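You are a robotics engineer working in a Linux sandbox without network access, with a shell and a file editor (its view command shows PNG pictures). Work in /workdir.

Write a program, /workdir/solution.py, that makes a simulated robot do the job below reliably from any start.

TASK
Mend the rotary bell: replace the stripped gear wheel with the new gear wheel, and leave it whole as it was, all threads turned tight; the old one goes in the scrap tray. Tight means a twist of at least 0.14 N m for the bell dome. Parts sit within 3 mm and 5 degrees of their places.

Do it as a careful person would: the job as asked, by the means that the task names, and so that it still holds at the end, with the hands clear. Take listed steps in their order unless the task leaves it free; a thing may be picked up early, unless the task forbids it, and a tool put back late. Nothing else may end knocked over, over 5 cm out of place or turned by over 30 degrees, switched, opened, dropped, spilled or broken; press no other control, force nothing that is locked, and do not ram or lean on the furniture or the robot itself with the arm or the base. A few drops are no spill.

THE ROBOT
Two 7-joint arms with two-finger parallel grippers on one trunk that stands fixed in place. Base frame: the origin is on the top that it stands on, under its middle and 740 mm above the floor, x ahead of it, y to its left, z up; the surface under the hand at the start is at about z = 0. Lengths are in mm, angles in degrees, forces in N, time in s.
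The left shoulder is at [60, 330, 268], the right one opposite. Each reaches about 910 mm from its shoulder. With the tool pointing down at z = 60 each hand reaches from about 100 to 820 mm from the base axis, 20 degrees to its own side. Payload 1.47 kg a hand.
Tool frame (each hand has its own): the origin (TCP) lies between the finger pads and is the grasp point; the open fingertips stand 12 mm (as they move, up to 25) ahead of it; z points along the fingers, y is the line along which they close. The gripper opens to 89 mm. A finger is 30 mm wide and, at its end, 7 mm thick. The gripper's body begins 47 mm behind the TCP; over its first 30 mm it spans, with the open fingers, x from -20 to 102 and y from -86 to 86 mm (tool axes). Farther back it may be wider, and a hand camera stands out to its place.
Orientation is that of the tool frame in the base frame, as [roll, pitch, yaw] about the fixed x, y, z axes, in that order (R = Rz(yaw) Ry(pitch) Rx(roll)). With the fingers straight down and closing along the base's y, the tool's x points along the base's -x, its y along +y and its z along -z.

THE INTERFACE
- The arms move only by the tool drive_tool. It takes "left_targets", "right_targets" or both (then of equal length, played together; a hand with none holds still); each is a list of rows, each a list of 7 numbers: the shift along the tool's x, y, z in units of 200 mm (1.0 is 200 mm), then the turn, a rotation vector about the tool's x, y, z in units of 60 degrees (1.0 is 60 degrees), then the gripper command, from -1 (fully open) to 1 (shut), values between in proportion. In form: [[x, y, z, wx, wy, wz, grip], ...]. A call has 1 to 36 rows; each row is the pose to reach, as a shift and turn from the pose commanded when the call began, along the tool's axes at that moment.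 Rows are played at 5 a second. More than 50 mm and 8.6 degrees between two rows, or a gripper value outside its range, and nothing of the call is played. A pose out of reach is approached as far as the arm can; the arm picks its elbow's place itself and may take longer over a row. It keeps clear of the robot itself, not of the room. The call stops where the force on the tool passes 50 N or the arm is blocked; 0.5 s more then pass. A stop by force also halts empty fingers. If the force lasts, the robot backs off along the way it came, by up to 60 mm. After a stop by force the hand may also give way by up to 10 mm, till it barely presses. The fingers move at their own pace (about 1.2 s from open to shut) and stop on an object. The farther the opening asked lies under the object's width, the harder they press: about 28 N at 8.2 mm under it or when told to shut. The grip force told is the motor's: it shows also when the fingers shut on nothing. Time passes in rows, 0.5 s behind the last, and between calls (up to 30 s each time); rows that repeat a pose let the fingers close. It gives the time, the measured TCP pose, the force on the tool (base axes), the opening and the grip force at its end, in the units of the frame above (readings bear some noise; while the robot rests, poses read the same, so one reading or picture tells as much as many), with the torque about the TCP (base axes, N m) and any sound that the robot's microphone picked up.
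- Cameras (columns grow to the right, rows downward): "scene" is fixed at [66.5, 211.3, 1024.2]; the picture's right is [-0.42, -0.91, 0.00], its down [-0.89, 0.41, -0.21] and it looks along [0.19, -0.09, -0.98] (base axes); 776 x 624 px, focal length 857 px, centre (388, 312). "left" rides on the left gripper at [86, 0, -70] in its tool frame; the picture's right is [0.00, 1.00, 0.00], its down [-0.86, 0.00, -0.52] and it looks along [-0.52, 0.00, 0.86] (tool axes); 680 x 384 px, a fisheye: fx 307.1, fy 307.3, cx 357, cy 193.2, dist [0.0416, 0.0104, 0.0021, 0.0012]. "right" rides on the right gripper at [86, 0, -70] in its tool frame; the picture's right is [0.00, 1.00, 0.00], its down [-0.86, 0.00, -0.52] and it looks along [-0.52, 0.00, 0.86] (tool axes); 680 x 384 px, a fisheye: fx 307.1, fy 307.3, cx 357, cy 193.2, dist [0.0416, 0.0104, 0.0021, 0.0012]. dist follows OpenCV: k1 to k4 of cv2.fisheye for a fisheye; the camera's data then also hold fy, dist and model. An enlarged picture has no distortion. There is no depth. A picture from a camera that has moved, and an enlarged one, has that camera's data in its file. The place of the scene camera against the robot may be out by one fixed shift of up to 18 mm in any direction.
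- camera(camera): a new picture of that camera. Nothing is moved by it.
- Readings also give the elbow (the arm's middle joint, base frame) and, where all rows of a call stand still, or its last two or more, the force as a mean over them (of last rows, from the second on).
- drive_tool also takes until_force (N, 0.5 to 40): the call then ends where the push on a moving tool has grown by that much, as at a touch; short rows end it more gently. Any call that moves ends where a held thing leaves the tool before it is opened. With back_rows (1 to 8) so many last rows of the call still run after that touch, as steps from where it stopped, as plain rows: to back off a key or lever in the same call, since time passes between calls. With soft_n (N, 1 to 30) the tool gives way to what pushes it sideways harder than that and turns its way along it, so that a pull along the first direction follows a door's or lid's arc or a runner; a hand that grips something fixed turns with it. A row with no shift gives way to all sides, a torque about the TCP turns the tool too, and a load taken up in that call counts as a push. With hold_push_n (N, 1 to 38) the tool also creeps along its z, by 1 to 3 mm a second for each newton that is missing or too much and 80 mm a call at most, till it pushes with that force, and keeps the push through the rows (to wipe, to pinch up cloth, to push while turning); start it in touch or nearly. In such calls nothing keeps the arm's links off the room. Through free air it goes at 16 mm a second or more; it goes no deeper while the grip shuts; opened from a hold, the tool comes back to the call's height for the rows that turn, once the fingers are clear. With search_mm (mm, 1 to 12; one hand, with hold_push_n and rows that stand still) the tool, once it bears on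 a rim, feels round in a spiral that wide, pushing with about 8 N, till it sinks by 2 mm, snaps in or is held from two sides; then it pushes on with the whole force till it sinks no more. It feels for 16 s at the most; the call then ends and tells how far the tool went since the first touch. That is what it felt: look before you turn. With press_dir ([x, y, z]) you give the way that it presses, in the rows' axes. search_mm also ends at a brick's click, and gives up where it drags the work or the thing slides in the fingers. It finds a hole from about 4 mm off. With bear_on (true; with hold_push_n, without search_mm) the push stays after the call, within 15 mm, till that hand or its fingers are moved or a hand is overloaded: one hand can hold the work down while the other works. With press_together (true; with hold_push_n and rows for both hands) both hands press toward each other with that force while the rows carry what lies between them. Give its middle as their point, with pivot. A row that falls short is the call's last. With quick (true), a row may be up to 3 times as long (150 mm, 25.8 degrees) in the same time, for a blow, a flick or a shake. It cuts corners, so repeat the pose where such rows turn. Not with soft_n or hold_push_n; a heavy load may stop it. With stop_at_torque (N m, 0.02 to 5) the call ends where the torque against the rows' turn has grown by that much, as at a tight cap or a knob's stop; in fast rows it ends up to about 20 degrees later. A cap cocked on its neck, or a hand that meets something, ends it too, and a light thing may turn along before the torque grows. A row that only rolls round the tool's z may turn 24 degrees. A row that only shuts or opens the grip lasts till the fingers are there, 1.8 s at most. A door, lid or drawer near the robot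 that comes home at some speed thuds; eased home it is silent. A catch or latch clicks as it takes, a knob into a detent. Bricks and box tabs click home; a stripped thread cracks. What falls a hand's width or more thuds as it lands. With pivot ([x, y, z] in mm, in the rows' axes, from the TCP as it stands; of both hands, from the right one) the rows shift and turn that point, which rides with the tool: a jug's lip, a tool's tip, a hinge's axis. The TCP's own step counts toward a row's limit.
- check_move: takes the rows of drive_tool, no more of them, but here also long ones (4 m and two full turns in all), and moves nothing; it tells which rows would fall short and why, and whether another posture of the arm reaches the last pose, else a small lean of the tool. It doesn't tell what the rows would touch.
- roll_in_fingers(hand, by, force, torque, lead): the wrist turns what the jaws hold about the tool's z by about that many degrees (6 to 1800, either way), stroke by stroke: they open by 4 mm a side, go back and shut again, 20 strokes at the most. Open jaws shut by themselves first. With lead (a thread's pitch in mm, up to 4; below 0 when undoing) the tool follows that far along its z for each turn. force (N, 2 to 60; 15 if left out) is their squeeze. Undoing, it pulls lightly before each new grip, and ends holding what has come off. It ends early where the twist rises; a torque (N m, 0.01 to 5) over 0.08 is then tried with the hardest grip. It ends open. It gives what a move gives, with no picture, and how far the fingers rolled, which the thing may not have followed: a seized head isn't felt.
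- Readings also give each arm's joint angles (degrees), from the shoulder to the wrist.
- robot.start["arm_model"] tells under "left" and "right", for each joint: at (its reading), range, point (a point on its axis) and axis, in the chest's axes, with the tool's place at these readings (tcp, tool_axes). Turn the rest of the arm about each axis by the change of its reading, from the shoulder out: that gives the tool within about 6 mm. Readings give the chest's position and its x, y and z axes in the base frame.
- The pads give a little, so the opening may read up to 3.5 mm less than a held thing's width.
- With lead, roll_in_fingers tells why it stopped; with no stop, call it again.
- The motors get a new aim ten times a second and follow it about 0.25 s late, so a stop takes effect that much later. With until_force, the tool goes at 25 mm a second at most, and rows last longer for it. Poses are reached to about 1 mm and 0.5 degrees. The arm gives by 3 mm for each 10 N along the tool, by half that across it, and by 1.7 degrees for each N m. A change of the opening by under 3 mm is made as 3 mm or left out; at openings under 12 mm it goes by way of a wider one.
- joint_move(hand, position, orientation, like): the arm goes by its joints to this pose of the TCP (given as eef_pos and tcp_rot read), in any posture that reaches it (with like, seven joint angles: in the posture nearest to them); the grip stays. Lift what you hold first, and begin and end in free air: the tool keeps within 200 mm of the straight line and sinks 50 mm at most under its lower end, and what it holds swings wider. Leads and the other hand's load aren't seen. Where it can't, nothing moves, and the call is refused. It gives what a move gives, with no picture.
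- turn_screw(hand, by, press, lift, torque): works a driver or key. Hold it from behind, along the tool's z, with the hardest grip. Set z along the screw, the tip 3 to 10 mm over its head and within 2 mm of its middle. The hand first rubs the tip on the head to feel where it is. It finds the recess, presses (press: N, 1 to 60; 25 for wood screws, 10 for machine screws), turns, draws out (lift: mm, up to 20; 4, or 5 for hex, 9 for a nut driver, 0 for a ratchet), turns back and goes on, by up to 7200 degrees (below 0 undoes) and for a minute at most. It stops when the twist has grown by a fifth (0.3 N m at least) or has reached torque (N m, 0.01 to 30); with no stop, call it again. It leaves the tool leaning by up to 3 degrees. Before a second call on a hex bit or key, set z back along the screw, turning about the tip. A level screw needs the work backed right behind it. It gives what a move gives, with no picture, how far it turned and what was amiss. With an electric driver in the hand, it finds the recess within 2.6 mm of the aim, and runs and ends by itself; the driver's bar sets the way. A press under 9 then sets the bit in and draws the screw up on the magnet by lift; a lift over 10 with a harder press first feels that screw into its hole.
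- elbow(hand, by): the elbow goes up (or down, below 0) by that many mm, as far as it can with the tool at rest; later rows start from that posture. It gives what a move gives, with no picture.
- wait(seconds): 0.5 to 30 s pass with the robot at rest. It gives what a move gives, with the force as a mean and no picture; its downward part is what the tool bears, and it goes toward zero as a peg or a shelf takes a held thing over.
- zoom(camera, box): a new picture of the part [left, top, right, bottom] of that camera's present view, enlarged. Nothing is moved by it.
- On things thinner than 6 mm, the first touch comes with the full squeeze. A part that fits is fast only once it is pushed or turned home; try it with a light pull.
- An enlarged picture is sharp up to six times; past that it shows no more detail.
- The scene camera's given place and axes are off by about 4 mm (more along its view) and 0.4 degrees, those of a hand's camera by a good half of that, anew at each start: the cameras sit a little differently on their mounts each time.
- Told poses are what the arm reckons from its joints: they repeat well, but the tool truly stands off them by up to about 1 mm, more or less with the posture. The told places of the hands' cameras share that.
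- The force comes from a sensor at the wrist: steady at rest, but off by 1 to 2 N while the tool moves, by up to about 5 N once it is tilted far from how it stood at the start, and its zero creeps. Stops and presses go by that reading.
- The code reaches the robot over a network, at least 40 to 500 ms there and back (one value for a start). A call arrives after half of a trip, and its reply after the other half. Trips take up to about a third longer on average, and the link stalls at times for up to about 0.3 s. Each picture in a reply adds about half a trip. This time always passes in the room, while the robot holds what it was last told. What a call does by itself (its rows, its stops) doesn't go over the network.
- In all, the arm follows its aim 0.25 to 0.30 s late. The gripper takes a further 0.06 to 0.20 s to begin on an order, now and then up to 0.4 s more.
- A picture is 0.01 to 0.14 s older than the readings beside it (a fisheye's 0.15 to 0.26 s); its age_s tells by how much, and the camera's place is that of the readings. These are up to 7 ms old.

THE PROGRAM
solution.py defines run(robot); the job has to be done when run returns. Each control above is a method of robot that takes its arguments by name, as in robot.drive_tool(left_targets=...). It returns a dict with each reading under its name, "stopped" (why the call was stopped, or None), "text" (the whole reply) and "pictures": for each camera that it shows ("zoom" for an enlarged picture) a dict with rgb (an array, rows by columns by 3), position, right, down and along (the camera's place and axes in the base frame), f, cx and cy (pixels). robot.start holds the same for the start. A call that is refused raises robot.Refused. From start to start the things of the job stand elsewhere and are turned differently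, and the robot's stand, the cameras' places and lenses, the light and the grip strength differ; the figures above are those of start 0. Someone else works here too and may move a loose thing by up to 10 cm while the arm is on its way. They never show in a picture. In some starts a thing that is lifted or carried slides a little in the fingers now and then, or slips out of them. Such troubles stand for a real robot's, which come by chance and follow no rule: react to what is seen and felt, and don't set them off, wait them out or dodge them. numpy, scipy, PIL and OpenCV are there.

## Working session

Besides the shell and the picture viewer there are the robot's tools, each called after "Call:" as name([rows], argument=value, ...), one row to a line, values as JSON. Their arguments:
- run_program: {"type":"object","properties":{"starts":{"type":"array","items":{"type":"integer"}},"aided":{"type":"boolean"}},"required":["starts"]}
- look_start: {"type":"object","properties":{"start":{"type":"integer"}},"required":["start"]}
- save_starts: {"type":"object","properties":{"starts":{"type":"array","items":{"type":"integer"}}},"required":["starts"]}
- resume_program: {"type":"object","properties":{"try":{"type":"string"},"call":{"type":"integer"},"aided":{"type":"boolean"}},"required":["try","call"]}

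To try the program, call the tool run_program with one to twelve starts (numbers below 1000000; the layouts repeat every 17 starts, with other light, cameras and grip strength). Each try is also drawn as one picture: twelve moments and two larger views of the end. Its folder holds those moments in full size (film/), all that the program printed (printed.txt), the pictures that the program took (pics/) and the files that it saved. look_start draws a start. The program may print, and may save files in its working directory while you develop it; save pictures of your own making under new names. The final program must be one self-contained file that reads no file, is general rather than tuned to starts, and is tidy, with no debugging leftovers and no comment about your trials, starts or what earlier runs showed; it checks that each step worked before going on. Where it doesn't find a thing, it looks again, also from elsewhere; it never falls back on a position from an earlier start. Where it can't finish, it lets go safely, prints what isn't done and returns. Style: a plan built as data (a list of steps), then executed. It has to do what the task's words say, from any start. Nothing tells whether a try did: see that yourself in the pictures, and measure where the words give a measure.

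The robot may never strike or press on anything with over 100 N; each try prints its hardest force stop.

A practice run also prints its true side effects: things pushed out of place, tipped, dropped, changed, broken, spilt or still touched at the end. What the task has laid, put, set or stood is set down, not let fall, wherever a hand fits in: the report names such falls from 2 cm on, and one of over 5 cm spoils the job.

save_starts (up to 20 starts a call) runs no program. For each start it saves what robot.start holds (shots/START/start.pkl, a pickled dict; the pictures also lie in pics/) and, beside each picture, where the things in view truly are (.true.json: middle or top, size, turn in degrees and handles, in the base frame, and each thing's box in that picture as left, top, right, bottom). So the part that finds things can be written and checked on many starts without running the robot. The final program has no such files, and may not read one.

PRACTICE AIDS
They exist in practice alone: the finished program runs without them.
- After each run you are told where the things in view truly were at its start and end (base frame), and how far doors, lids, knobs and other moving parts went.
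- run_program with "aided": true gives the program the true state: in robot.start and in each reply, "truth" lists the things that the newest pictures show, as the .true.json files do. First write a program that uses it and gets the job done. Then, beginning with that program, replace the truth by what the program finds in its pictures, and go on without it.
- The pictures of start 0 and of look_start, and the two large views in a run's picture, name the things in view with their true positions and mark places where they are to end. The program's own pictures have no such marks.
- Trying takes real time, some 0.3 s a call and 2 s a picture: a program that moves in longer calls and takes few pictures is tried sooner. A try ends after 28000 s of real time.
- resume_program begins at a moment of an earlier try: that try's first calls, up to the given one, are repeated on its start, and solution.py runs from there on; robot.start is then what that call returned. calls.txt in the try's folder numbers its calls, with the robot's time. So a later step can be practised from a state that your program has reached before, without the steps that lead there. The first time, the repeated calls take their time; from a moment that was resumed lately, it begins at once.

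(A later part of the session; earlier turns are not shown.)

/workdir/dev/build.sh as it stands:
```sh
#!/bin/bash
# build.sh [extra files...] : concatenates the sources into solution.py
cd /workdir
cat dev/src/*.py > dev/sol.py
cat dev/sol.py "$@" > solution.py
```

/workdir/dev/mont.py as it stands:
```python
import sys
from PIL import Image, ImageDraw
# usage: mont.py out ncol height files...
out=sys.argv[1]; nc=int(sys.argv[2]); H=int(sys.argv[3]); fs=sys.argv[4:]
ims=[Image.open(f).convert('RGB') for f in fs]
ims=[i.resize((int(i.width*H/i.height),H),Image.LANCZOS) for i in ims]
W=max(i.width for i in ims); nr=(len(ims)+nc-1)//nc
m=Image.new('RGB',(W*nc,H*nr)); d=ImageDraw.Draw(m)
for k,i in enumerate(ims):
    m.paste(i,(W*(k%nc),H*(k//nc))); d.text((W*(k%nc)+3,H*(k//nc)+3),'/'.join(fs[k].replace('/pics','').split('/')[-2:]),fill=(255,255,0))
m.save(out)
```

Call:
run_program(starts=[312,313,314,315,316,317,318,319,320,321,322,323])

```text
start 312: the program ran to its end; ended at 688 s after 389 calls; force stops 0; side effects: none; picture: runs/051_start312/film.png
truly, at the start (base frame, mm): new gear wheel middle [265.0, -40.0, 6.0], turned 26.0 degrees; bell dome middle [268.0, 170.0, 74.0], turned -90.0 degrees; bell scrap top [145.0, -14.0, 4.0], turned -96.0 degrees; thumb lever middle [246.0, 186.0, 56.0], turned to -0.0 degrees (shut 0.0, open 24.0); bell leaflet middle [554.0, 225.0, 133.0], turned -88.0 degrees; blue plug middle [337.0, -138.0, 6.0], turned 90.0 degrees; bell parts board middle [338.0, 340.0, 10.0], turned -90.0 degrees; blue plug middle [337.0, -202.0, 6.0], turned 90.0 degrees; black plug middle [337.0, -248.0, 6.0], turned 90.0 degrees; blue lead middle [238.0, -170.0, 3.0]; black plug middle [337.0, -312.0, 6.0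], turned 90.0 degrees; scrap tray middle [145.0, -14.0, 13.0], turned -96.0 degrees; black lead middle [238.0, -280.0, 3.0]; white plug middle [337.0, -357.0, 6.0], turned 90.0 degrees
truly, at the end (base frame, mm): bell dome middle [268.0, 170.0, 74.0], turned 46.0 degrees; stripped gear wheel middle [146.0, -15.0, 10.0], turned -58.0 degrees; bell scrap top [145.0, -14.0, 4.0], turned -96.0 degrees; thumb lever middle [246.0, 186.0, 56.0], turned to -0.0 degrees (shut 0.0, open 24.0); bell parts board middle [338.0, 339.0, 10.0], turned -90.0 degrees; scrap tray middle [145.0, -14.0, 13.0], turned -96.0 degrees; bell leaflet middle [554.0, 225.0, 133.0], turned -88.0 degrees; white plug middle [337.0, -357.0, 6.0], turned 90.0 degrees; black plug middle [337.0, -312.0, 6.0], turned 90.0 degrees; blue plug middle [337.0, -138.0, 6.0], turned 90.0 degrees; black lead middle [238.0, -280.0, 3.0]; blue lead middle [238.0, -170.0, 3.0]; black plug middle [337.0, -248.0, 6.0], turned 90.0 degrees
truly, parts that move: thumb lever turns from 0 (shut) to 24 (open) degrees: -0 at the start, -0 to -0 on the way, -0 at the end
The bell is mended.

start 313: the program ran to its end; ended at 582 s after 377 calls; force stops 0; side effects: none; picture: runs/051_start313/film.png
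truly, at the start (base frame, mm): new gear wheel middle [376.0, -73.0, 6.0], turned 9.0 degrees; bell dome middle [318.0, 20.0, 74.0], turned -90.0 degrees; bell scrap top [187.0, -157.0, 4.0], turned 50.0 degrees; thumb lever middle [296.0, 36.0, 56.0], turned to -0.0 degrees (shut 0.0, open 24.0); bell leaflet middle [550.0, 69.0, 133.0], turned -93.0 degrees; bell parts board middle [388.0, 190.0, 10.0], turned -90.0 degrees; blue plug middle [387.0, -288.0, 6.0], turned 90.0 degrees; scrap tray middle [187.0, -157.0, 13.0], turned 50.0 degrees; blue lead middle [288.0, -320.0, 3.0]; blue plug middle [387.0, -352.0, 6.0], turned 90.0 degrees; black plug middle [387.0, -398.0, 6.0], turned 90.0 degrees; black lead middle [287.0, -430.0, 3.0]; black plug middle [387.0, -462.0, 6.0], turned 90.0 degrees
truly, at the end (base frame, mm): new gear wheel middle [318.0, 5.0, 61.0], turned 7.0 degrees; bell striker middle [318.0, 20.0, 64.0], turned -90.0 degrees; retaining collar middle [318.0, 20.0, 75.0], turned -51.0 degrees; bell dome middle [318.0, 20.0, 74.0], turned 63.0 degrees; stripped gear wheel middle [187.0, -163.0, 10.0], turned -60.0 degrees; bell scrap top [187.0, -157.0, 4.0], turned 50.0 degrees; thumb lever middle [296.0, 36.0, 56.0], turned to -0.0 degrees (shut 0.0, open 24.0); bell leaflet middle [550.0, 69.0, 133.0], turned -93.0 degrees; bell parts board middle [389.0, 189.0, 10.0], turned -90.0 degrees; scrap tray middle [187.0, -157.0, 13.0], turned 50.0 degrees; black lead middle [287.0, -430.0, 3.0]; white plug middle [387.0, -507.0, 6.0], turned 90.0 degrees; black plug middle [387.0, -462.0, 6.0], turned 90.0 degrees; black plug middle [387.0, -398.0, 6.0], turned 90.0 degrees; blue lead middle [288.0, -320.0, 3.0]; blue plug middle [387.0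, -352.0, 6.0], turned 90.0 degrees
truly, parts that move: thumb lever turns from 0 (shut) to 24 (open) degrees: -0 at the start, -0 to -0 on the way, -0 at the end
snap the collar home: the collar has not snapped into its groove
The bell is mended.

start 314: the program ran to its end; ended at 602 s after 362 calls; force stops 0; side effects: none; picture: runs/051_start314/film.png
truly, at the start (base frame, mm): new gear wheel middle [218.0, 23.0, 6.0], turned 6.0 degrees; bell dome middle [318.0, 120.0, 74.0], turned -90.0 degrees; bell scrap top [261.0, -98.0, 4.0], turned -61.0 degrees; thumb lever middle [296.0, 136.0, 56.0], turned to -0.0 degrees (shut 0.0, open 24.0); bell parts board middle [388.0, 290.0, 10.0], turned -90.0 degrees; scrap tray middle [261.0, -98.0, 13.0], turned -61.0 degrees; blue plug middle [387.0, -188.0, 6.0], turned 90.0 degrees; bell leaflet middle [576.0, 208.0, 133.0], turned -96.0 degrees; blue plug middle [387.0, -252.0, 6.0], turned 90.0 degrees; blue lead middle [288.0, -220.0, 3.0]; black plug middle [387.0, -298.0, 6.0], turned 90.0 degrees; black lead middle [288.0, -330.0, 3.0]; black plug middle [387.0, -362.0, 6.0], turned 90.0 degrees
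truly, at the end (base frame, mm): new gear wheel middle [318.0, 105.0, 61.0], turned 7.0 degrees; bell striker middle [318.0, 120.0, 64.0], turned -90.0 degrees; retaining collar middle [318.0, 120.0, 75.0], turned -91.0 degrees; bell dome middle [318.0, 120.0, 74.0], turned 44.0 degrees; stripped gear wheel middle [262.0, -98.0, 10.0], turned -126.0 degrees; bell scrap top [261.0, -98.0, 4.0], turned -61.0 degrees; thumb lever middle [296.0, 136.0, 56.0], turned to -0.0 degrees (shut 0.0, open 24.0); bell parts board middle [388.0, 289.0, 10.0], turned -90.0 degrees; bell leaflet middle [576.0, 208.0, 133.0], turned -96.0 degrees; scrap tray middle [261.0, -98.0, 13.0], turned -61.0 degrees; white plug middle [387.0, -407.0, 6.0], turned 90.0 degrees; black lead middle [288.0, -330.0, 3.0]; black plug middle [387.0, -362.0, 6.0], turned 90.0 degrees; blue plug middle [387.0, -188.0, 6.0], turned 90.0 degrees; black plug middle [387.0, -298.0, 6.0], turned 90.0 degrees; blue lead middle [288.0, -220.0, 3.0]
truly, parts that move: thumb lever turns from 0 (shut) to 24 (open) degrees: -0 at the start, -0 to -0 on the way, -0 at the end
The bell is mended.

start 315: the program ran to its end; ended at 700 s after 417 calls; force stops 0; side effects: none; picture: runs/051_start315/film.png
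truly, at the start (base frame, mm): new gear wheel middle [330.0, -8.0, 6.0], turned 180.0 degrees; bell dome middle [318.0, 120.0, 74.0], turned -90.0 degrees; bell scrap top [409.0, 97.0, 4.0], turned 92.0 degrees; bell parts board middle [388.0, 290.0, 10.0], turned -90.0 degrees; thumb lever middle [296.0, 136.0, 56.0], turned to -0.0 degrees (shut 0.0, open 24.0); blue plug middle [387.0, -188.0, 6.0], turned 90.0 degrees; scrap tray middle [409.0, 97.0, 13.0], turned 92.0 degrees; bell leaflet middle [613.0, 100.0, 133.0], turned -89.0 degrees; blue plug middle [387.0, -252.0, 6.0], turned 90.0 degrees; blue lead middle [288.0, -220.0, 3.0]; black plug middle [387.0, -298.0, 6.0], turned 90.0 degrees; black lead middle [288.0, -330.0, 3.0]; black plug middle [387.0, -362.0, 6.0], turned 90.0 degrees; pedal ball race middle [328.0, 650.0, 23.0], turned -90.0 degrees; pedal ball race middle [265.0, 643.0, 23.0], turned -90.0 degrees
truly, at the end (base frame, mm): new gear wheel middle [318.0, 105.0, 61.0], turned 173.0 degrees; bell striker middle [318.0, 120.0, 64.0], turned -90.0 degrees; retaining collar middle [318.0, 120.0, 75.0], turned -88.0 degrees; bell dome middle [318.0, 120.0, 74.0], turned 130.0 degrees; stripped gear wheel middle [407.0, 96.0, 10.0], turned -20.0 degrees; bell scrap top [409.0, 97.0, 4.0], turned 92.0 degrees; thumb lever middle [296.0, 136.0, 56.0], turned to -0.0 degrees (shut 0.0, open 24.0); scrap tray middle [409.0, 97.0, 13.0], turned 92.0 degrees; bell parts board middle [388.0, 288.0, 10.0], turned -90.0 degrees; bell leaflet middle [613.0, 100.0, 133.0], turned -89.0 degrees; white plug middle [387.0, -407.0, 6.0], turned 90.0 degrees; black lead middle [288.0, -330.0, 3.0]; black plug middle [387.0, -362.0, 6.0], turned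 90.0 degrees; blue plug middle [387.0, -188.0, 6.0], turned 90.0 degrees; black plug middle [387.0, -298.0, 6.0], turned 90.0 degrees; blue lead middle [288.0, -220.0, 3.0]
truly, parts that move: thumb lever turns from 0 (shut) to 24 (open) degrees: -0 at the start, -0 to -0 on the way, -0 at the end
start the dome on its thread: the fingers did not close on the bell dome
The bell is mended.

start 316: the program ran to its end; ended at 561 s after 364 calls; force stops 0; side effects: none; picture: runs/051_start316/film.png
truly, at the start (base frame, mm): new gear wheel middle [166.0, 13.0, 6.0], turned -169.0 degrees; bell dome middle [268.0, 120.0, 74.0], turned -90.0 degrees; bell scrap top [331.0, -14.0, 4.0], turned -32.0 degrees; scrap tray middle [331.0, -14.0, 13.0], turned -32.0 degrees; blue plug middle [337.0, -188.0, 6.0], turned 90.0 degrees; bell leaflet middle [556.0, 148.0, 133.0], turned -95.0 degrees; thumb lever middle [246.0, 136.0, 56.0], turned to -0.0 degrees (shut 0.0, open 24.0); bell parts board middle [338.0, 290.0, 10.0], turned -90.0 degrees; blue plug middle [337.0, -252.0, 6.0], turned 90.0 degrees; blue lead middle [238.0, -220.0, 3.0]; black plug middle [337.0, -298.0, 6.0], turned 90.0 degrees; black plug middle [337.0, -362.0, 6.0], turned 90.0 degrees; black lead middle [238.0, -330.0, 3.0]
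truly, at the end (base frame, mm): new gear wheel middle [268.0, 105.0, 61.0], turned -173.0 degrees; bell striker middle [268.0, 120.0, 64.0], turned -90.0 degrees; retaining collar middle [268.0, 120.0, 75.0], turned -90.0 degrees; bell dome middle [268.0, 120.0, 74.0], turned 42.0 degrees; stripped gear wheel middle [332.0, -14.0, 10.0], turned -101.0 degrees; bell scrap top [331.0, -14.0, 4.0], turned -32.0 degrees; thumb lever middle [246.0, 136.0, 56.0], turned to -0.0 degrees (shut 0.0, open 24.0); scrap tray middle [331.0, -14.0, 13.0], turned -32.0 degrees; bell parts board middle [337.0, 289.0, 10.0], turned -90.0 degrees; bell leaflet middle [556.0, 148.0, 133.0], turned -95.0 degrees; white plug middle [337.0, -407.0, 6.0], turned 90.0 degrees; black plug middle [337.0, -362.0, 6.0], turned 90.0 degrees; black lead middle [238.0, -330.0, 3.0]; black plug middle [337.0, -298.0, 6.0], turned 90.0 degrees; blue plug middle [337.0, -188.0, 6.0], turned 90.0 degrees; blue lead middle [238.0, -220.0, 3.0]
truly, parts that move: thumb lever turns from 0 (shut) to 24 (open) degrees: -0 at the start, -0 to -0 on the way, -0 at the end
The bell is mended.

start 317: the program ran to its end; ended at 645 s after 355 calls; force stops 0; side effects: none; picture: runs/051_start317/film.png
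truly, at the start (base frame, mm): new gear wheel middle [350.0, -137.0, 6.0], turned -29.0 degrees; bell dome middle [318.0, -30.0, 74.0], turned -90.0 degrees; bell scrap top [412.0, -8.0, 4.0], turned -166.0 degrees; thumb lever middle [296.0, -14.0, 56.0], turned to -0.0 degrees (shut 0.0, open 24.0); bell parts board middle [388.0, 140.0, 10.0], turned -90.0 degrees; scrap tray middle [412.0, -8.0, 13.0], turned -166.0 degrees; bell leaflet middle [608.0, -25.0, 133.0], turned -94.0 degrees; blue plug middle [387.0, -338.0, 6.0], turned 90.0 degrees; blue plug middle [387.0, -402.0, 6.0], turned 90.0 degrees; blue lead middle [288.0, -370.0, 3.0]; black plug middle [387.0, -448.0, 6.0], turned 90.0 degrees; black lead middle [288.0, -480.0, 3.0]; black plug middle [387.0, -512.0, 6.0], turned 90.0 degrees
truly, at the end (base frame, mm): new gear wheel middle [318.0, -45.0, 61.0], turned -34.0 degrees; bell striker middle [318.0, -30.0, 64.0], turned -90.0 degrees; retaining collar middle [318.0, -30.0, 75.0], turned -90.0 degrees; bell dome middle [318.0, -30.0, 74.0], turned 44.0 degrees; stripped gear wheel middle [413.0, -9.0, 10.0], turned -90.0 degrees; bell scrap top [412.0, -8.0, 4.0], turned -166.0 degrees; thumb lever middle [296.0, -14.0, 56.0], turned to -0.0 degrees (shut 0.0, open 24.0); scrap tray middle [412.0, -8.0, 13.0], turned -166.0 degrees; bell parts board middle [388.0, 138.0, 10.0], turned -90.0 degrees; bell leaflet middle [608.0, -25.0, 133.0], turned -94.0 degrees; black lead middle [288.0, -480.0, 3.0]; black plug middle [387.0, -512.0, 6.0], turned 90.0 degrees; black plug middle [387.0, -448.0, 6.0], turned 90.0 degrees; white plug middle [387.0, -557.0, 6.0], turned 90.0 degrees; blue lead middle [288.0, -370.0, 3.0]; blue plug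 middle [387.0, -402.0, 6.0], turned 90.0 degrees
truly, parts that move: thumb lever turns from 0 (shut) to 24 (open) degrees: -0 at the start, -0 to -0 on the way, -0 at the end
The bell is mended.

start 318: the program ran to its end; ended at 597 s after 367 calls; force stops 0; side effects: none; picture: runs/051_start318/film.png
truly, at the start (base frame, mm): new gear wheel middle [251.0, 101.0, 6.0], turned 35.0 degrees; bell dome middle [318.0, 120.0, 74.0], turned -90.0 degrees; bell scrap top [370.0, -3.0, 4.0], turned -58.0 degrees; scrap tray middle [370.0, -3.0, 13.0], turned -58.0 degrees; thumb lever middle [296.0, 136.0, 56.0], turned to -0.0 degrees (shut 0.0, open 24.0); blue plug middle [387.0, -188.0, 6.0], turned 90.0 degrees; bell leaflet middle [612.0, 111.0, 133.0], turned -93.0 degrees; blue plug middle [387.0, -252.0, 6.0], turned 90.0 degrees; blue lead middle [288.0, -220.0, 3.0]; bell parts board middle [388.0, 290.0, 10.0], turned -90.0 degrees; black plug middle [387.0, -298.0, 6.0], turned 90.0 degrees; black lead middle [288.0, -330.0, 3.0]; black plug middle [387.0, -362.0, 6.0], turned 90.0 degrees
truly, at the end (base frame, mm): bell dome middle [318.0, 120.0, 74.0], turned 38.0 degrees; stripped gear wheel middle [370.0, -2.0, 10.0], turned -125.0 degrees; bell scrap top [370.0, -3.0, 4.0], turned -58.0 degrees; thumb lever middle [296.0, 136.0, 56.0], turned to -0.0 degrees (shut 0.0, open 24.0); scrap tray middle [370.0, -3.0, 13.0], turned -58.0 degrees; bell parts board middle [388.0, 289.0, 10.0], turned -90.0 degrees; bell leaflet middle [612.0, 111.0, 133.0], turned -93.0 degrees; white plug middle [387.0, -407.0, 6.0], turned 90.0 degrees; black lead middle [288.0, -330.0, 3.0]; black plug middle [387.0, -362.0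, 6.0], turned 90.0 degrees; blue plug middle [387.0, -188.0, 6.0], turned 90.0 degrees; black plug middle [387.0, -298.0, 6.0], turned 90.0 degrees; blue lead middle [288.0, -220.0, 3.0]; blue plug middle [387.0, -252.0, 6.0], turned 90.0 degrees
truly, parts that move: thumb lever turns from 0 (shut) to 24 (open) degrees: -0 at the start, -0 to -0 on the way, -0 at the end
The bell is mended.

start 319: the program ran to its end; ended at 619 s after 370 calls; force stops 0; side effects: none; picture: runs/051_start319/film.png
truly, at the start (base frame, mm): new gear wheel middle [171.0, 39.0, 6.0], turned 118.0 degrees; bell dome middle [318.0, 70.0, 74.0], turned -90.0 degrees; bell scrap top [365.0, -69.0, 4.0], turned -34.0 degrees; scrap tray middle [365.0, -69.0, 13.0], turned -34.0 degrees; bell parts board middle [388.0, 240.0, 10.0], turned -90.0 degrees; thumb lever middle [296.0, 86.0, 56.0], turned to -0.0 degrees (shut 0.0, open 24.0); blue plug middle [387.0, -238.0, 6.0], turned 90.0 degrees; blue lead middle [288.0, -270.0, 3.0]; blue plug middle [387.0, -302.0, 6.0], turned 90.0 degrees; bell leaflet middle [615.0, 80.0, 133.0], turned -90.0 degrees; black plug middle [387.0, -348.0, 6.0], turned 90.0 degrees; black lead middle [288.0, -380.0, 3.0]; black plug middle [387.0, -412.0, 6.0], turned 90.0 degrees
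truly, at the end (base frame, mm): new gear wheel middle [318.0, 55.0, 61.0], turned 118.0 degrees; bell striker middle [318.0, 70.0, 64.0], turned -90.0 degrees; retaining collar middle [318.0, 70.0, 75.0], turned -91.0 degrees; bell dome middle [318.0, 70.0, 74.0], turned 39.0 degrees; stripped gear wheel middle [365.0, -70.0, 10.0], turned -100.0 degrees; bell scrap top [365.0, -69.0, 4.0], turned -34.0 degrees; thumb lever middle [296.0, 86.0, 56.0], turned to -0.0 degrees (shut 0.0, open 24.0); scrap tray middle [365.0, -69.0, 13.0], turned -34.0 degrees; bell parts board middle [387.0, 239.0, 10.0], turned -90.0 degrees; bell leaflet middle [615.0, 80.0, 133.0], turned -90.0 degrees; black lead middle [288.0, -380.0, 3.0]; white plug middle [387.0, -457.0, 6.0], turned 90.0 degrees; black plug middle [387.0, -412.0, 6.0], turned 90.0 degrees; black plug middle [387.0, -348.0, 6.0], turned 90.0 degrees; blue plug middle [387.0, -238.0, 6.0], turned 90.0 degrees; blue plug middle [387.0, -302.0, 6.0], turned 90.0 degrees
truly, parts that move: thumb lever turns from 0 (shut) to 24 (open) degrees: -0 at the start, -0 to -0 on the way, -0 at the end
The bell is mended.

start 320: the program ran to its end; ended at 666 s after 399 calls; force stops 0; side effects: none; picture: runs/051_start320/film.png
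truly, at the start (base frame, mm): new gear wheel middle [426.0, 110.0, 6.0], turned 130.0 degrees; bell dome middle [318.0, 170.0, 74.0], turned -90.0 degrees; bell scrap top [284.0, -58.0, 4.0], turned 95.0 degrees; bell leaflet middle [603.0, 154.0, 133.0], turned -87.0 degrees; bell parts board middle [388.0, 340.0, 10.0], turned -90.0 degrees; blue plug middle [387.0, -138.0, 6.0], turned 90.0 degrees; thumb lever middle [296.0, 186.0, 56.0], turned to -0.0 degrees (shut 0.0, open 24.0); scrap tray middle [284.0, -58.0, 13.0], turned 95.0 degrees; blue plug middle [387.0, -202.0, 6.0], turned 90.0 degrees; blue lead middle [288.0, -170.0, 3.0]; black plug middle [387.0, -248.0, 6.0], turned 90.0 degrees; pedal ball race middle [328.0, 700.0, 23.0], turned -90.0 degrees
truly, at the end (base frame, mm): new gear wheel middle [318.0, 156.0, 61.0], turned 132.0 degrees; bell striker middle [318.0, 170.0, 64.0], turned -90.0 degrees; retaining collar middle [318.0, 170.0, 75.0], turned -90.0 degrees; bell dome middle [318.0, 170.0, 74.0], turned 45.0 degrees; stripped gear wheel middle [285.0, -60.0, 10.0], turned -156.0 degrees; bell scrap top [284.0, -58.0, 4.0], turned 95.0 degrees; thumb lever middle [296.0, 186.0, 56.0], turned to -0.0 degrees (shut 0.0, open 24.0); bell parts board middle [388.0, 339.0, 10.0], turned -90.0 degrees; bell leaflet middle [603.0, 154.0, 133.0], turned -87.0 degrees; scrap tray middle [284.0, -58.0, 13.0], turned 95.0 degrees; white plug middle [387.0, -357.0, 6.0], turned 90.0 degrees; blue plug middle [387.0, -138.0, 6.0], turned 90.0 degrees; black lead middle [288.0, -280.0, 3.0]; black plug middle [387.0, -312.0, 6.0], turned 90.0 degrees; blue lead middle [288.0, -170.0, 3.0]; black plug middle [387.0, -248.0, 6.0], turned 90.0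 degrees
truly, parts that move: thumb lever turns from 0 (shut) to 24 (open) degrees: -0 at the start, -0 to -0 on the way, -0 at the end
put the collar on its peg: the part slipped out of the fingers
The bell is mended.

start 321: the program ran to its end; ended at 615 s after 387 calls; force stops 0; side effects: none; picture: runs/051_start321/film.png
truly, at the start (base frame, mm): new gear wheel middle [378.0, 73.0, 6.0], turned -79.0 degrees; bell dome middle [318.0, 20.0, 74.0], turned -90.0 degrees; bell scrap top [269.0, -171.0, 4.0], turned 136.0 degrees; thumb lever middle [296.0, 36.0, 56.0], turned to -0.0 degrees (shut 0.0, open 24.0); scrap tray middle [269.0, -171.0, 13.0], turned 136.0 degrees; bell parts board middle [388.0, 190.0, 10.0], turned -90.0 degrees; bell leaflet middle [586.0, 62.0, 133.0], turned -99.0 degrees; blue plug middle [387.0, -288.0, 6.0], turned 90.0 degrees; blue lead middle [288.0, -320.0, 3.0]; blue plug middle [387.0, -352.0, 6.0], turned 90.0 degrees; black plug middle [387.0, -398.0, 6.0], turned 90.0 degrees; black lead middle [288.0, -430.0, 3.0]
truly, at the end (base frame, mm): new gear wheel middle [318.0, 5.0, 61.0], turned -7.0 degrees; bell striker middle [318.0, 20.0, 64.0], turned -89.0 degrees; retaining collar middle [318.0, 20.0, 75.0], turned -90.0 degrees; bell dome middle [318.0, 20.0, 74.0], turned 62.0 degrees; stripped gear wheel middle [274.0, -176.0, 10.0], turned -115.0 degrees; bell scrap top [269.0, -171.0, 4.0], turned 136.0 degrees; thumb lever middle [296.0, 36.0, 56.0], turned to -0.0 degrees (shut 0.0, open 24.0); bell parts board middle [389.0, 189.0, 10.0], turned -90.0 degrees; scrap tray middle [269.0, -171.0, 13.0], turned 136.0 degrees; bell leaflet middle [586.0, 62.0, 133.0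], turned -99.0 degrees; black lead middle [288.0, -430.0, 3.0]; white plug middle [387.0, -507.0, 6.0], turned 90.0 degrees; black plug middle [387.0, -462.0, 6.0], turned 90.0 degrees; black plug middle [387.0, -398.0, 6.0], turned 90.0 degrees; blue lead middle [288.0, -320.0, 3.0]; blue plug middle [387.0, -352.0, 6.0], turned 90.0 degrees
truly, parts that move: thumb lever turns from 0 (shut) to 24 (open) degrees: -0 at the start, -0 to -0 on the way, -0 at the end
The bell is mended.

start 322: the program ran to its end; ended at 719 s after 373 calls; force stops 0; side effects: none; picture: runs/051_start322/film.png
truly, at the start (base frame, mm): new gear wheel middle [181.0, 42.0, 6.0], turned -90.0 degrees; bell dome middle [268.0, 70.0, 74.0], turned -90.0 degrees; bell scrap top [315.0, -65.0, 4.0], turned -144.0 degrees; bell leaflet middle [542.0, 98.0, 133.0], turned -85.0 degrees; bell parts board middle [338.0, 240.0, 10.0], turned -90.0 degrees; thumb lever middle [246.0, 86.0, 56.0], turned to -0.0 degrees (shut 0.0, open 24.0); scrap tray middle [315.0, -65.0, 13.0], turned -144.0 degrees; blue plug middle [337.0, -238.0, 6.0], turned 90.0 degrees; blue plug middle [337.0, -302.0, 6.0], turned 90.0 degrees; blue lead middle [238.0, -270.0, 3.0]; black plug middle [337.0, -348.0, 6.0], turned 90.0 degrees
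truly, at the end (base frame, mm): new gear wheel middle [268.0, 56.0, 61.0], turned -62.0 degrees; bell striker middle [268.0, 70.0, 64.0], turned -89.0 degrees; retaining collar middle [268.0, 70.0, 75.0], turned -103.0 degrees; bell dome middle [268.0, 70.0, 74.0], turned 38.0 degrees; stripped gear wheel middle [316.0, -66.0, 10.0], turned -80.0 degrees; bell scrap top [315.0, -65.0, 4.0], turned -144.0 degrees; thumb lever middle [246.0, 86.0, 56.0], turned to -0.0 degrees (shut 0.0, open 24.0); scrap tray middle [315.0, -65.0, 13.0], turned -144.0 degrees; bell parts board middle [338.0, 240.0, 10.0], turned -90.0 degrees; bell leaflet middle [542.0, 98.0, 133.0], turned -85.0 degrees; white plug middle [337.0, -457.0, 6.0], turned 90.0 degrees; black plug middle [337.0, -412.0, 6.0], turned 90.0 degrees; black lead middle [238.0, -380.0, 3.0]; black plug middle [337.0, -348.0, 6.0], turned 90.0 degrees; blue plug middle [337.0, -302.0, 6.0], turned 90.0 degrees; blue plug middle [337.0, -238.0, 6.0], turned 90.0 degrees
truly, parts that move: thumb lever turns from 0 (shut) to 24 (open) degrees: -0 at the start, -0 to -0 on the way, -0 at the end
The bell is mended.

start 323: the program ran to its end; ended at 688 s after 368 calls; force stops 0; side effects: none; picture: runs/051_start323/film.png
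truly, at the start (base frame, mm): new gear wheel middle [189.0, 12.0, 6.0], turned -35.0 degrees; bell dome middle [318.0, 120.0, 74.0], turned -90.0 degrees; bell scrap top [278.0, -78.0, 4.0], turned 83.0 degrees; thumb lever middle [296.0, 136.0, 56.0], turned to -0.0 degrees (shut 0.0, open 24.0); bell leaflet middle [584.0, 202.0, 133.0], turned -100.0 degrees; bell parts board middle [388.0, 290.0, 10.0], turned -90.0 degrees; blue plug middle [387.0, -188.0, 6.0], turned 90.0 degrees; scrap tray middle [278.0, -78.0, 13.0], turned 83.0 degrees; blue plug middle [387.0, -252.0, 6.0], turned 90.0 degrees; blue lead middle [288.0, -220.0, 3.0]; black plug middle [387.0, -298.0, 6.0], turned 90.0 degrees
truly, at the end (base frame, mm): new gear wheel middle [318.0, 105.0, 61.0], turned -34.0 degrees; bell striker middle [318.0, 120.0, 64.0], turned -90.0 degrees; retaining collar middle [318.0, 120.0, 75.0], turned -92.0 degrees; bell dome middle [318.0, 120.0, 74.0], turned 60.0 degrees; stripped gear wheel middle [278.0, -80.0, 10.0], turned -26.0 degrees; bell scrap top [278.0, -78.0, 4.0], turned 83.0 degrees; thumb lever middle [296.0, 136.0, 56.0], turned to -0.0 degrees (shut 0.0, open 24.0); bell parts board middle [388.0, 288.0, 10.0], turned -90.0 degrees; scrap tray middle [278.0, -78.0, 13.0], turned 83.0 degrees; bell leaflet middle [584.0, 202.0, 133.0], turned -100.0 degrees; white plug middle [387.0, -407.0, 6.0], turned 90.0 degrees; black lead middle [288.0, -330.0, 3.0]; black plug middle [387.0, -362.0, 6.0], turned 90.0 degrees; blue plug middle [387.0, -188.0, 6.0], turned 90.0 degrees; black plug middle [387.0, -298.0, 6.0], turned 90.0 degrees; blue lead middle [288.0, -220.0, 3.0]
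truly, parts that move: thumb lever turns from 0 (shut) to 24 (open) degrees: -0 at the start, -0 to -0 on the way, -0 at the end
The bell is mended.
```

```bash
cd /workdir/runs && awk '{print $1,$2,$4}' 051_start315/calls.txt | sed -n 315,390p | awk '{printf "%s:%s:%s ", $1,$2,substr($3,1,5)}'; echo; ls 051_start315/pics/*.png | tail -24 | xargs -n1 basename | tr '\n' ' '; python3 ../dev/mont.py /tmp/m.png 5 240 $(ls 051_start315/pics/*.png | tail -20); echo; ls 051_start313/pics/*.png | tail -14 | xargs -n1 basename | tr '\n' ' '; python3 ../dev/mont.py /tmp/m2.png 4 300 $(ls 051_start313/pics/*.png | tail -14 | head -8)
```

```text
315:474.3:drive 316:475.4:drive 317:477.6:drive 318:477.8:zoom 319:479.4:drive 320:480.8:drive 321:481.0:zoom 322:481.7:zoom 323:482.4:zoom 324:484.3:drive 325:485.5:drive 326:487.3:drive 327:487.6:camer 328:488.4:check 329:490.0:drive 330:490.2:zoom 331:492.3:drive 332:492.5:zoom 333:495.8:drive 334:497.4:drive 335:498.5:drive 336:499.7:drive 337:500.9:drive 338:502.2:drive 339:503.1:drive 340:505.3:drive 341:506.7:drive 342:508.4:drive 343:508.6:zoom 344:509.2:zoom 345:509.9:zoom 346:512.0:drive 347:513.2:drive 348:514.9:drive 349:515.2:camer 350:516.0:check 351:518.0:drive 352:518.2:zoom 353:519.9:drive 354:520.6:check 355:522.5:drive 356:522.8:zoom 357:523.3:check 358:525.0:drive 359:525.2:zoom 360:525.7:check 361:528.1:drive 362:528.4:zoom 363:540.8:drive 364:541.0:camer 365:542.5:check 366:544.6:drive 367:544.9:zoom 368:545.2:check 369:547.0:drive 370:547.2:zoom 371:547.7:check 372:549.8:drive 373:550.0:zoom 374:561.0:drive 375:561.2:camer 376:561.9:check 377:563.1:drive 378:564.6:drive 379:566.4:drive 380:568.1:drive 381:569.2:drive 382:574.6:drive 383:577.0:drive 384:578.5:drive 385:582.1:drive 386:584.0:drive 387:585.6:drive 388:588.2:drive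 389:590.1:drive 390:591.5:drive 
341_zoom.png 361_zoom.png 364_zoom.png 365_zoom.png 366_zoom.png 370_left.png 373_zoom.png 375_zoom.png 387_zoom.png 388_zoom.png 389_zoom.png 393_left.png 396_zoom.png 400_zoom.png 403_zoom.png 407_zoom.png 409_left.png 412_zoom.png 415_zoom.png 418_zoom.png 421_left.png 438_zoom.png 451_zoom.png 465_zoom.png 
307_zoom.png 308_zoom.png 318_zoom.png 346_zoom.png 367_zoom.png 370_zoom.png 371_zoom.png 372_zoom.png 376_left.png 379_zoom.png 381_zoom.png 392_zoom.png 405_zoom.png 421_zoom.png 
```

View /tmp/m.png

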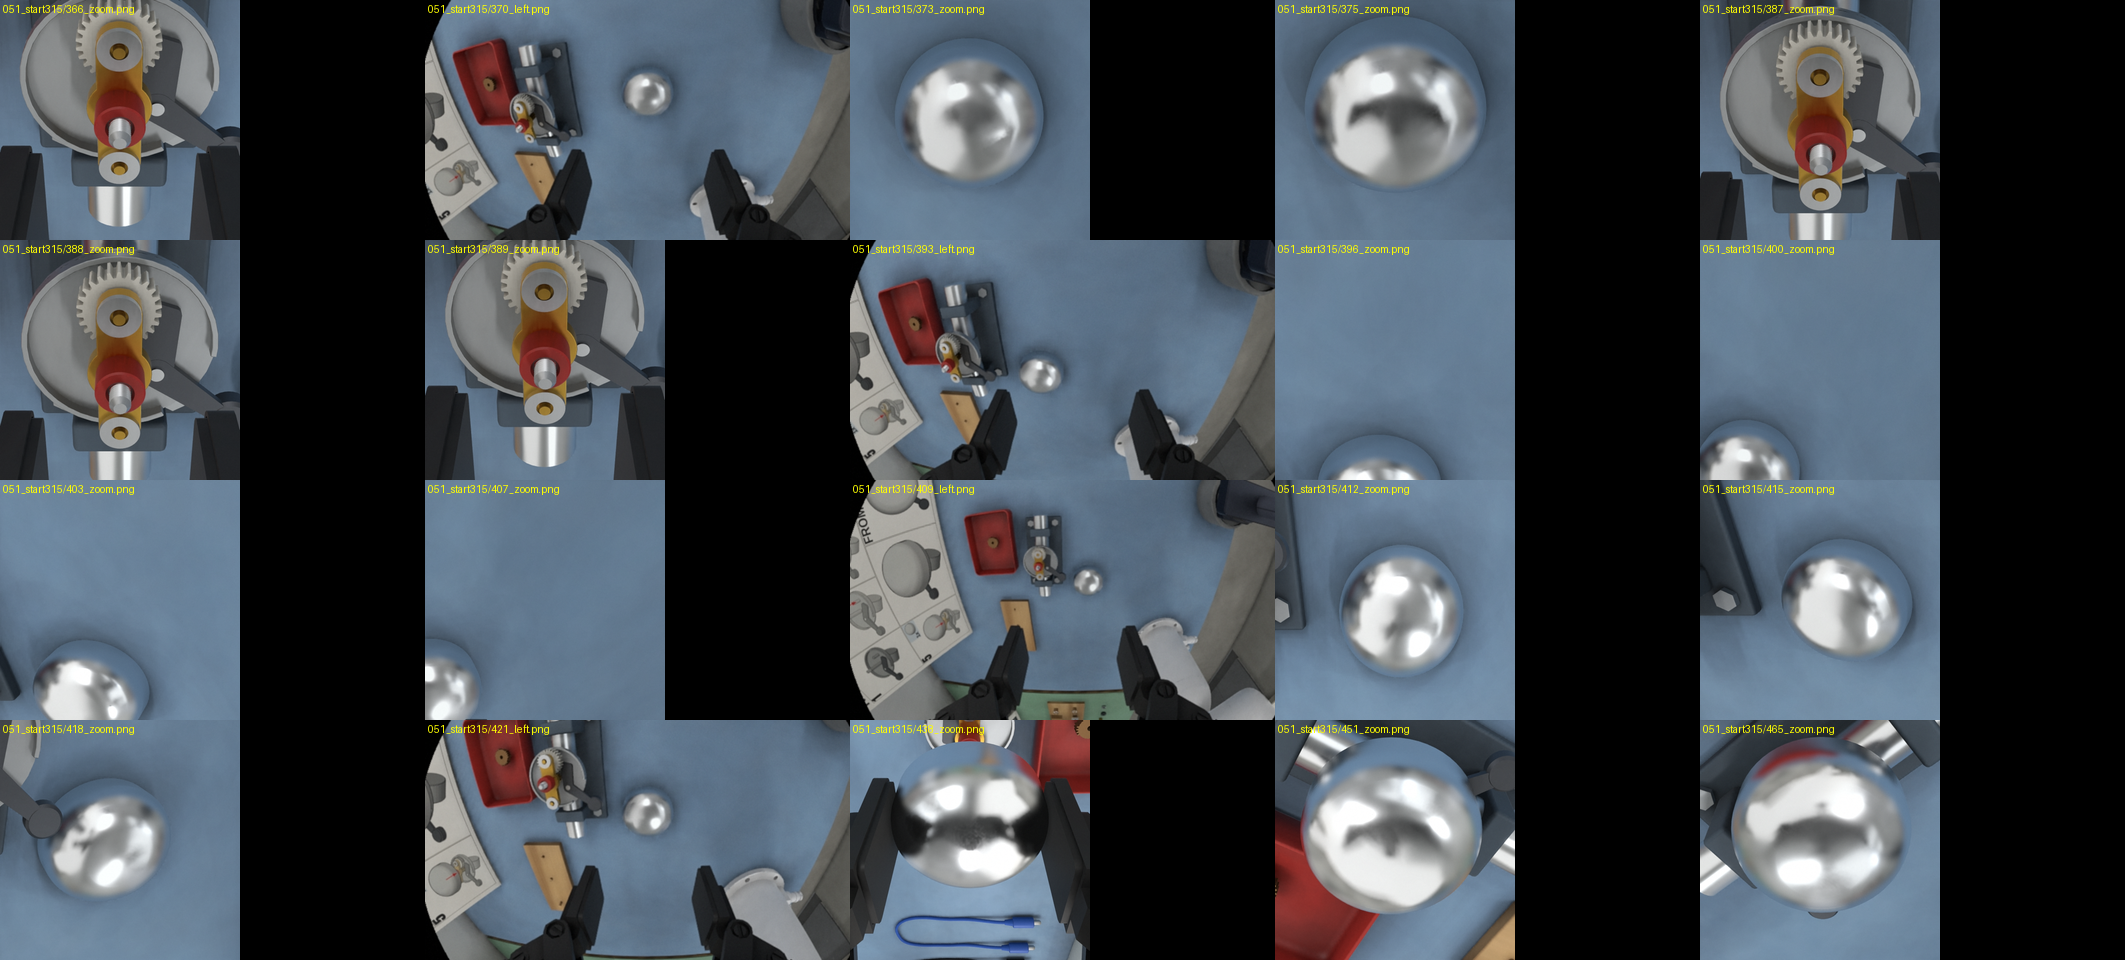

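View /tmp/m2.png

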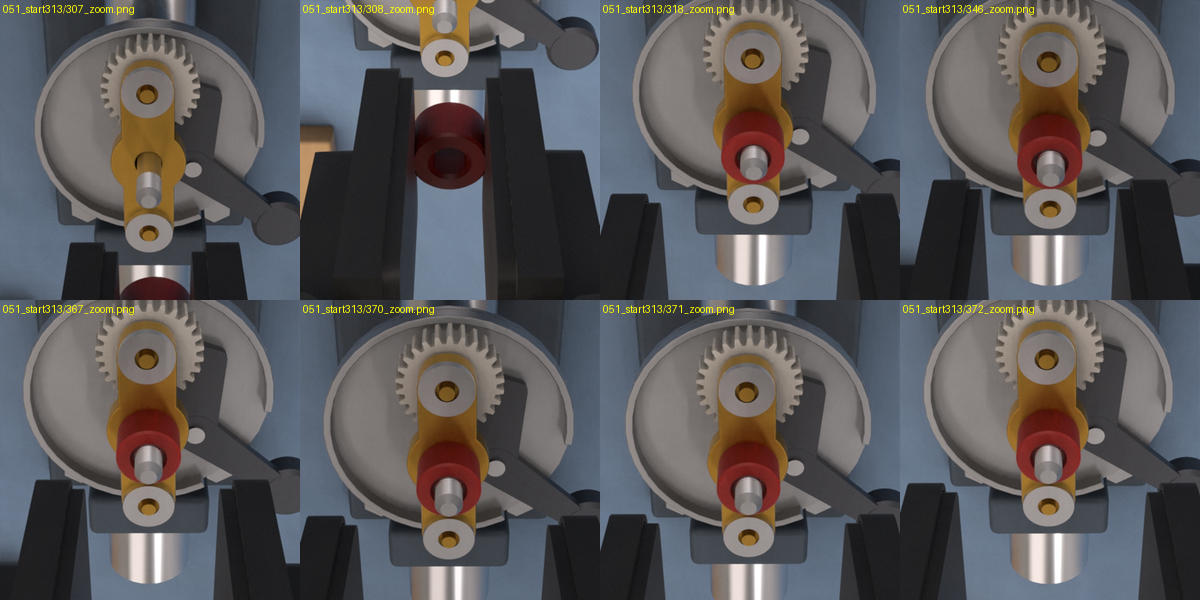

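```bash
cd /workdir && cp solution.py dev/old/final_v8.py && rm -rf dev/old/src_v8 && cp -r dev/src dev/old/src_v8 && cat dev/dbg.py dev/lg.sh && dev/build.sh dev/dbg.py && sed -n 276,325p runs/051_start313/calls.txt | awk '{printf "%s:%s:%s ", $1,$2,substr($4,1,5)}'
```

```text
# ===================== practice logging (not part of the final program)
import sys as _sys, builtins as _b, traceback as _tb
from PIL import Image as _Image
np.set_printoptions(suppress=True, linewidth=200)
_log = open('log.txt', 'w', buffering=1)
_S = dict(n=0, t=0, truth={}, fit=0, shop=None)
def L(*a): _b.print(f"[{_S['n']} t={_S['t']}]", *a, file=_log)
def print(*a): L('PRINT', *a); _b.print(f"[{_S['n']}]", *a)
def _ps(p): return f'{np.round(p.p,2)} yaw {p.yaw:.1f} tilt {p.tilt:.1f}' if p else 'None'
_NAMES = ('bell dome','retaining collar','bell striker','stripped gear wheel','new gear wheel','scrap tray','bell parts board')
class _Robot:
    def __init__(s, r): s._r = r; s.start = r.start; s.Refused = r.Refused
    def __getattr__(s, name):
        f = getattr(s._r, name)
        def call(**kw):
            _S['n'] += 1
            r = f(**kw); _S['t'] = r.get('t', _S['t'])
            who = '>'.join(fr.name for fr in _tb.extract_stack()[-6:-1] if fr.name not in ('follow', 'attempt', 'run', '_attempt', 'transfer', '<module>', '_run', '_run_code'))
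            if 'left_eef_pos' in r:
                rows = kw.get('left_targets', [])
                o = {k: v for k, v in kw.items() if 'targets' not in k and k != 'hand'}
                ex = [l.replace(' (left hand)', '').replace('the force on the tool changed by as much as was asked', 'TOUCH').replace("; the commanded pose now lies", ';;').split(';;')[0][:170] for l in r['text'].split('\n') if not l.startswith(('left_', 'right_', 'chest', 't:', 'stops so far', 'left joints', 'right joints')) and l.strip()]
                L(who, len(rows), o or '', 'pos', r['left_eef_pos'], 'rot', r['left_tcp_rot'], 'F', r['left_wrist_force'], 'Tz', r['left_ft_torque'][2], 'op', r['left_opening'], r['left_grasp_force'], ex or '', 'J', [round(a) for a in r['left_joint angles']])
            elif name == 'check_move': L(who, 'check', r['text'][:90].replace('\n', ' '))
            else: L(who, name)
            for t in r.get('truth', []) if isinstance(r.get('truth', []), list) else []:
                if t['name'] in _NAMES:
                    v = (t['centre'], t['yaw'], t['tilt'])
                    if _S['truth'].get(t['name']) != v: L('      TRUTH', t['name'], *v)
                    _S['truth'][t['name']] = v
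            return r
        return call
def _draw(view, outline, fit, tag):
    im = np.clip((view.rgb / 255) ** 0.7 * 255, 0, 255).astype(np.uint8).copy()
    pts, n = view.edges(outline, fit.pose)
    for a in view.project(fit.pose.apply(pts), view.camera @ fit.camera_change):
        if np.abs(a).max() < 1e4: cv2.circle(im, (int(a[0] * 16), int(a[1] * 16)), 20, (0, 255, 0), -1, cv2.LINE_AA, 4)
    cv2.putText(im, f'{tag} {fit.score:.2f}', (5, 26), 0, 0.9, (255, 255, 0), 2)
    _S['fit'] += 1
    _Image.fromarray(im).save(f"fit_{_S['n']:03d}_{_S['fit']:03d}.jpg", quality=80)
_match = match
def match(view, outline, *a, **k):
    f = _match(view, outline, *a, **k); who = _tb.extract_stack()[-2].name
    L('   FIT', who, outline.__name__, _ps(f.pose), f'score {f.score:.2f}'); _draw(view, outline, f, f"{_S['n']} {who}")
    return f
_mr = match_resting
def match_resting(views, part, point, span, in_bell):
    import time; t0 = time.process_time(); fs = list(_mr(views, part, point, span, in_bell)); f = max(fs, key=lambda f: f.score)
    L('   FIT inspect', part.name, np.round(point), span, '->', _ps(f.pose), 'mid', np.round(f.pose.apply([0, 0, part.height / 2]), 1), f"like {max(_S['shop'].likeness(part, g, views) for g in fs):.2f}", f'score {f.score:.2f} {time.process_time() - t0:.0f}s')
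    for v in views: _draw(v, part.outline, f, f"{_S['n']} inspect")
    return fs
_sih = Workshop.sight_in_hand
def _sih2(s):
    a = s.grasp; _sih(s); g = s.grasp
    L('   GRASP', s.held.name, np.round(a.p, 2), '->', np.round(g.p, 2), 'lean', np.round(np.degrees(g.R[:2, 2]), 1), 'turn', np.round(turn_vector(g.R @ a.R.T), 1))
Workshop.sight_in_hand = _sih2
_attempt = attempt
def attempt(shop, step):
    L('=====', step.words); _S['shop'] = shop
    ok = _attempt(shop, step)
    L('   STATE cal', np.round(shop.correction.p, 2), np.round(turn_vector(shop.correction.R), 2), 'bell', _ps(shop.bell), 'board', _ps(shop.board), 'tray', _ps(shop.tray))
    return ok
_run = run
def run(robot):
    try: _run(_Robot(robot))
    except Exception: L(_tb.format_exc()); raise
    _b.print('calls', _S['n'], 't', _S['t'])
#!/bin/bash
# lg.sh RUN FROM TO [WIDTH] [T] : compact log of calls FROM..TO (T keeps the truth)
awk -v a=$2 -v b=$3 '{ if (match($0,/^\[[0-9]+/)) n=substr($0,2,RLENGTH-1)+0; if (n>=a && n<=b) print }' /workdir/runs/$1/log.txt | if [ -n "$5" ]; then cat; else grep -v TRUTH; fi | sed -E 's/ t=[0-9.]+\]/]/; s/>move>drive/>mv/; s/set_down>//; s/rot \[[^]]*, ([-0-9.]+)\]/yaw \1/; s/close_view zoom/z/; s/ +/ /g; s/_outline//; s/\{.until_force.: /{uf /' | grep -v '>z$' | grep -v STATE | cut -c1-${4:-200}
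276:378.2:drive 277:379.7:drive 278:381.1:drive 279:381.1:zoom 280:382.4:drive 281:383.7:drive 282:385.3:drive 283:386.3:drive 284:387.3:drive 285:388.4:drive 286:389.6:drive 287:391.3:drive 288:392.7:drive 289:394.1:drive 290:395.7:drive 291:397.1:drive 292:398.8:drive 293:400.4:drive 294:402.0:drive 295:403.6:drive 296:405.2:drive 297:406.9:drive 298:408.5:drive 299:410.1:drive 300:411.7:drive 301:413.3:drive 302:415.8:drive 303:417.0:drive 304:419.0:drive 305:419.1:zoom 306:420.2:drive 307:421.2:drive 308:422.6:drive 309:423.8:drive 310:425.4:drive 311:426.5:drive 312:427.5:drive 313:428.7:drive 314:430.6:drive 315:432.0:drive 316:433.4:drive 317:434.8:drive 318:436.4:drive 319:438.0:drive 320:439.6:drive 321:441.3:drive 322:442.9:drive 323:443.9:drive 324:446.1:drive 325:446.4:zoom 
```

Call:
run_program(starts=[313])

```text
start 313: the program ran to its end; ended at 650 s after 403 calls; force stops 0; side effects: none; picture: runs/052_start313/film.png
truly, at the start (base frame, mm): new gear wheel middle [376.0, -73.0, 6.0], turned 9.0 degrees; bell dome middle [318.0, 20.0, 74.0], turned -90.0 degrees; bell scrap top [187.0, -157.0, 4.0], turned 50.0 degrees; thumb lever middle [296.0, 36.0, 56.0], turned to -0.0 degrees (shut 0.0, open 24.0); bell leaflet middle [550.0, 69.0, 133.0], turned -93.0 degrees; bell parts board middle [388.0, 190.0, 10.0], turned -90.0 degrees; blue plug middle [387.0, -288.0, 6.0], turned 90.0 degrees; scrap tray middle [187.0, -157.0, 13.0], turned 50.0 degrees; blue lead middle [288.0, -320.0, 3.0]; blue plug middle [387.0, -352.0, 6.0], turned 90.0 degrees; black plug middle [387.0, -398.0, 6.0], turned 90.0 degrees; black lead middle [287.0, -430.0, 3.0]; black plug middle [387.0, -462.0, 6.0], turned 90.0 degrees
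truly, at the end (base frame, mm): new gear wheel middle [318.0, 5.0, 61.0], turned 7.0 degrees; bell striker middle [318.0, 20.0, 64.0], turned -90.0 degrees; retaining collar middle [318.0, 20.0, 75.0], turned -91.0 degrees; bell dome middle [318.0, 20.0, 74.0], turned -55.0 degrees; stripped gear wheel middle [189.0, -164.0, 10.0], turned -60.0 degrees; bell scrap top [187.0, -157.0, 4.0], turned 50.0 degrees; thumb lever middle [296.0, 36.0, 56.0], turned to -0.0 degrees (shut 0.0, open 24.0); bell leaflet middle [550.0, 69.0, 133.0], turned -93.0 degrees; bell parts board middle [388.0, 190.0, 10.0], turned -90.0 degrees; scrap tray middle [187.0, -157.0, 13.0], turned 50.0 degrees; black lead middle [287.0, -430.0, 3.0]; white plug middle [387.0, -507.0, 6.0], turned 90.0 degrees; black plug middle [387.0, -462.0, 6.0], turned 90.0 degrees; black plug middle [387.0, -398.0, 6.0], turned 90.0 degrees; blue lead middle [288.0, -320.0, 3.0]; blue plug middle [387.0, -352.0, 6.0], turned 90.0 degrees
truly, parts that move: thumb lever turns from 0 (shut) to 24 (open) degrees: -0 at the start, -0 to -0 on the way, -0 at the end
[76] unscrew the dome and set it aside: the part slipped out of the fingers
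[403] The bell is mended.
calls 403 t 650.3
```

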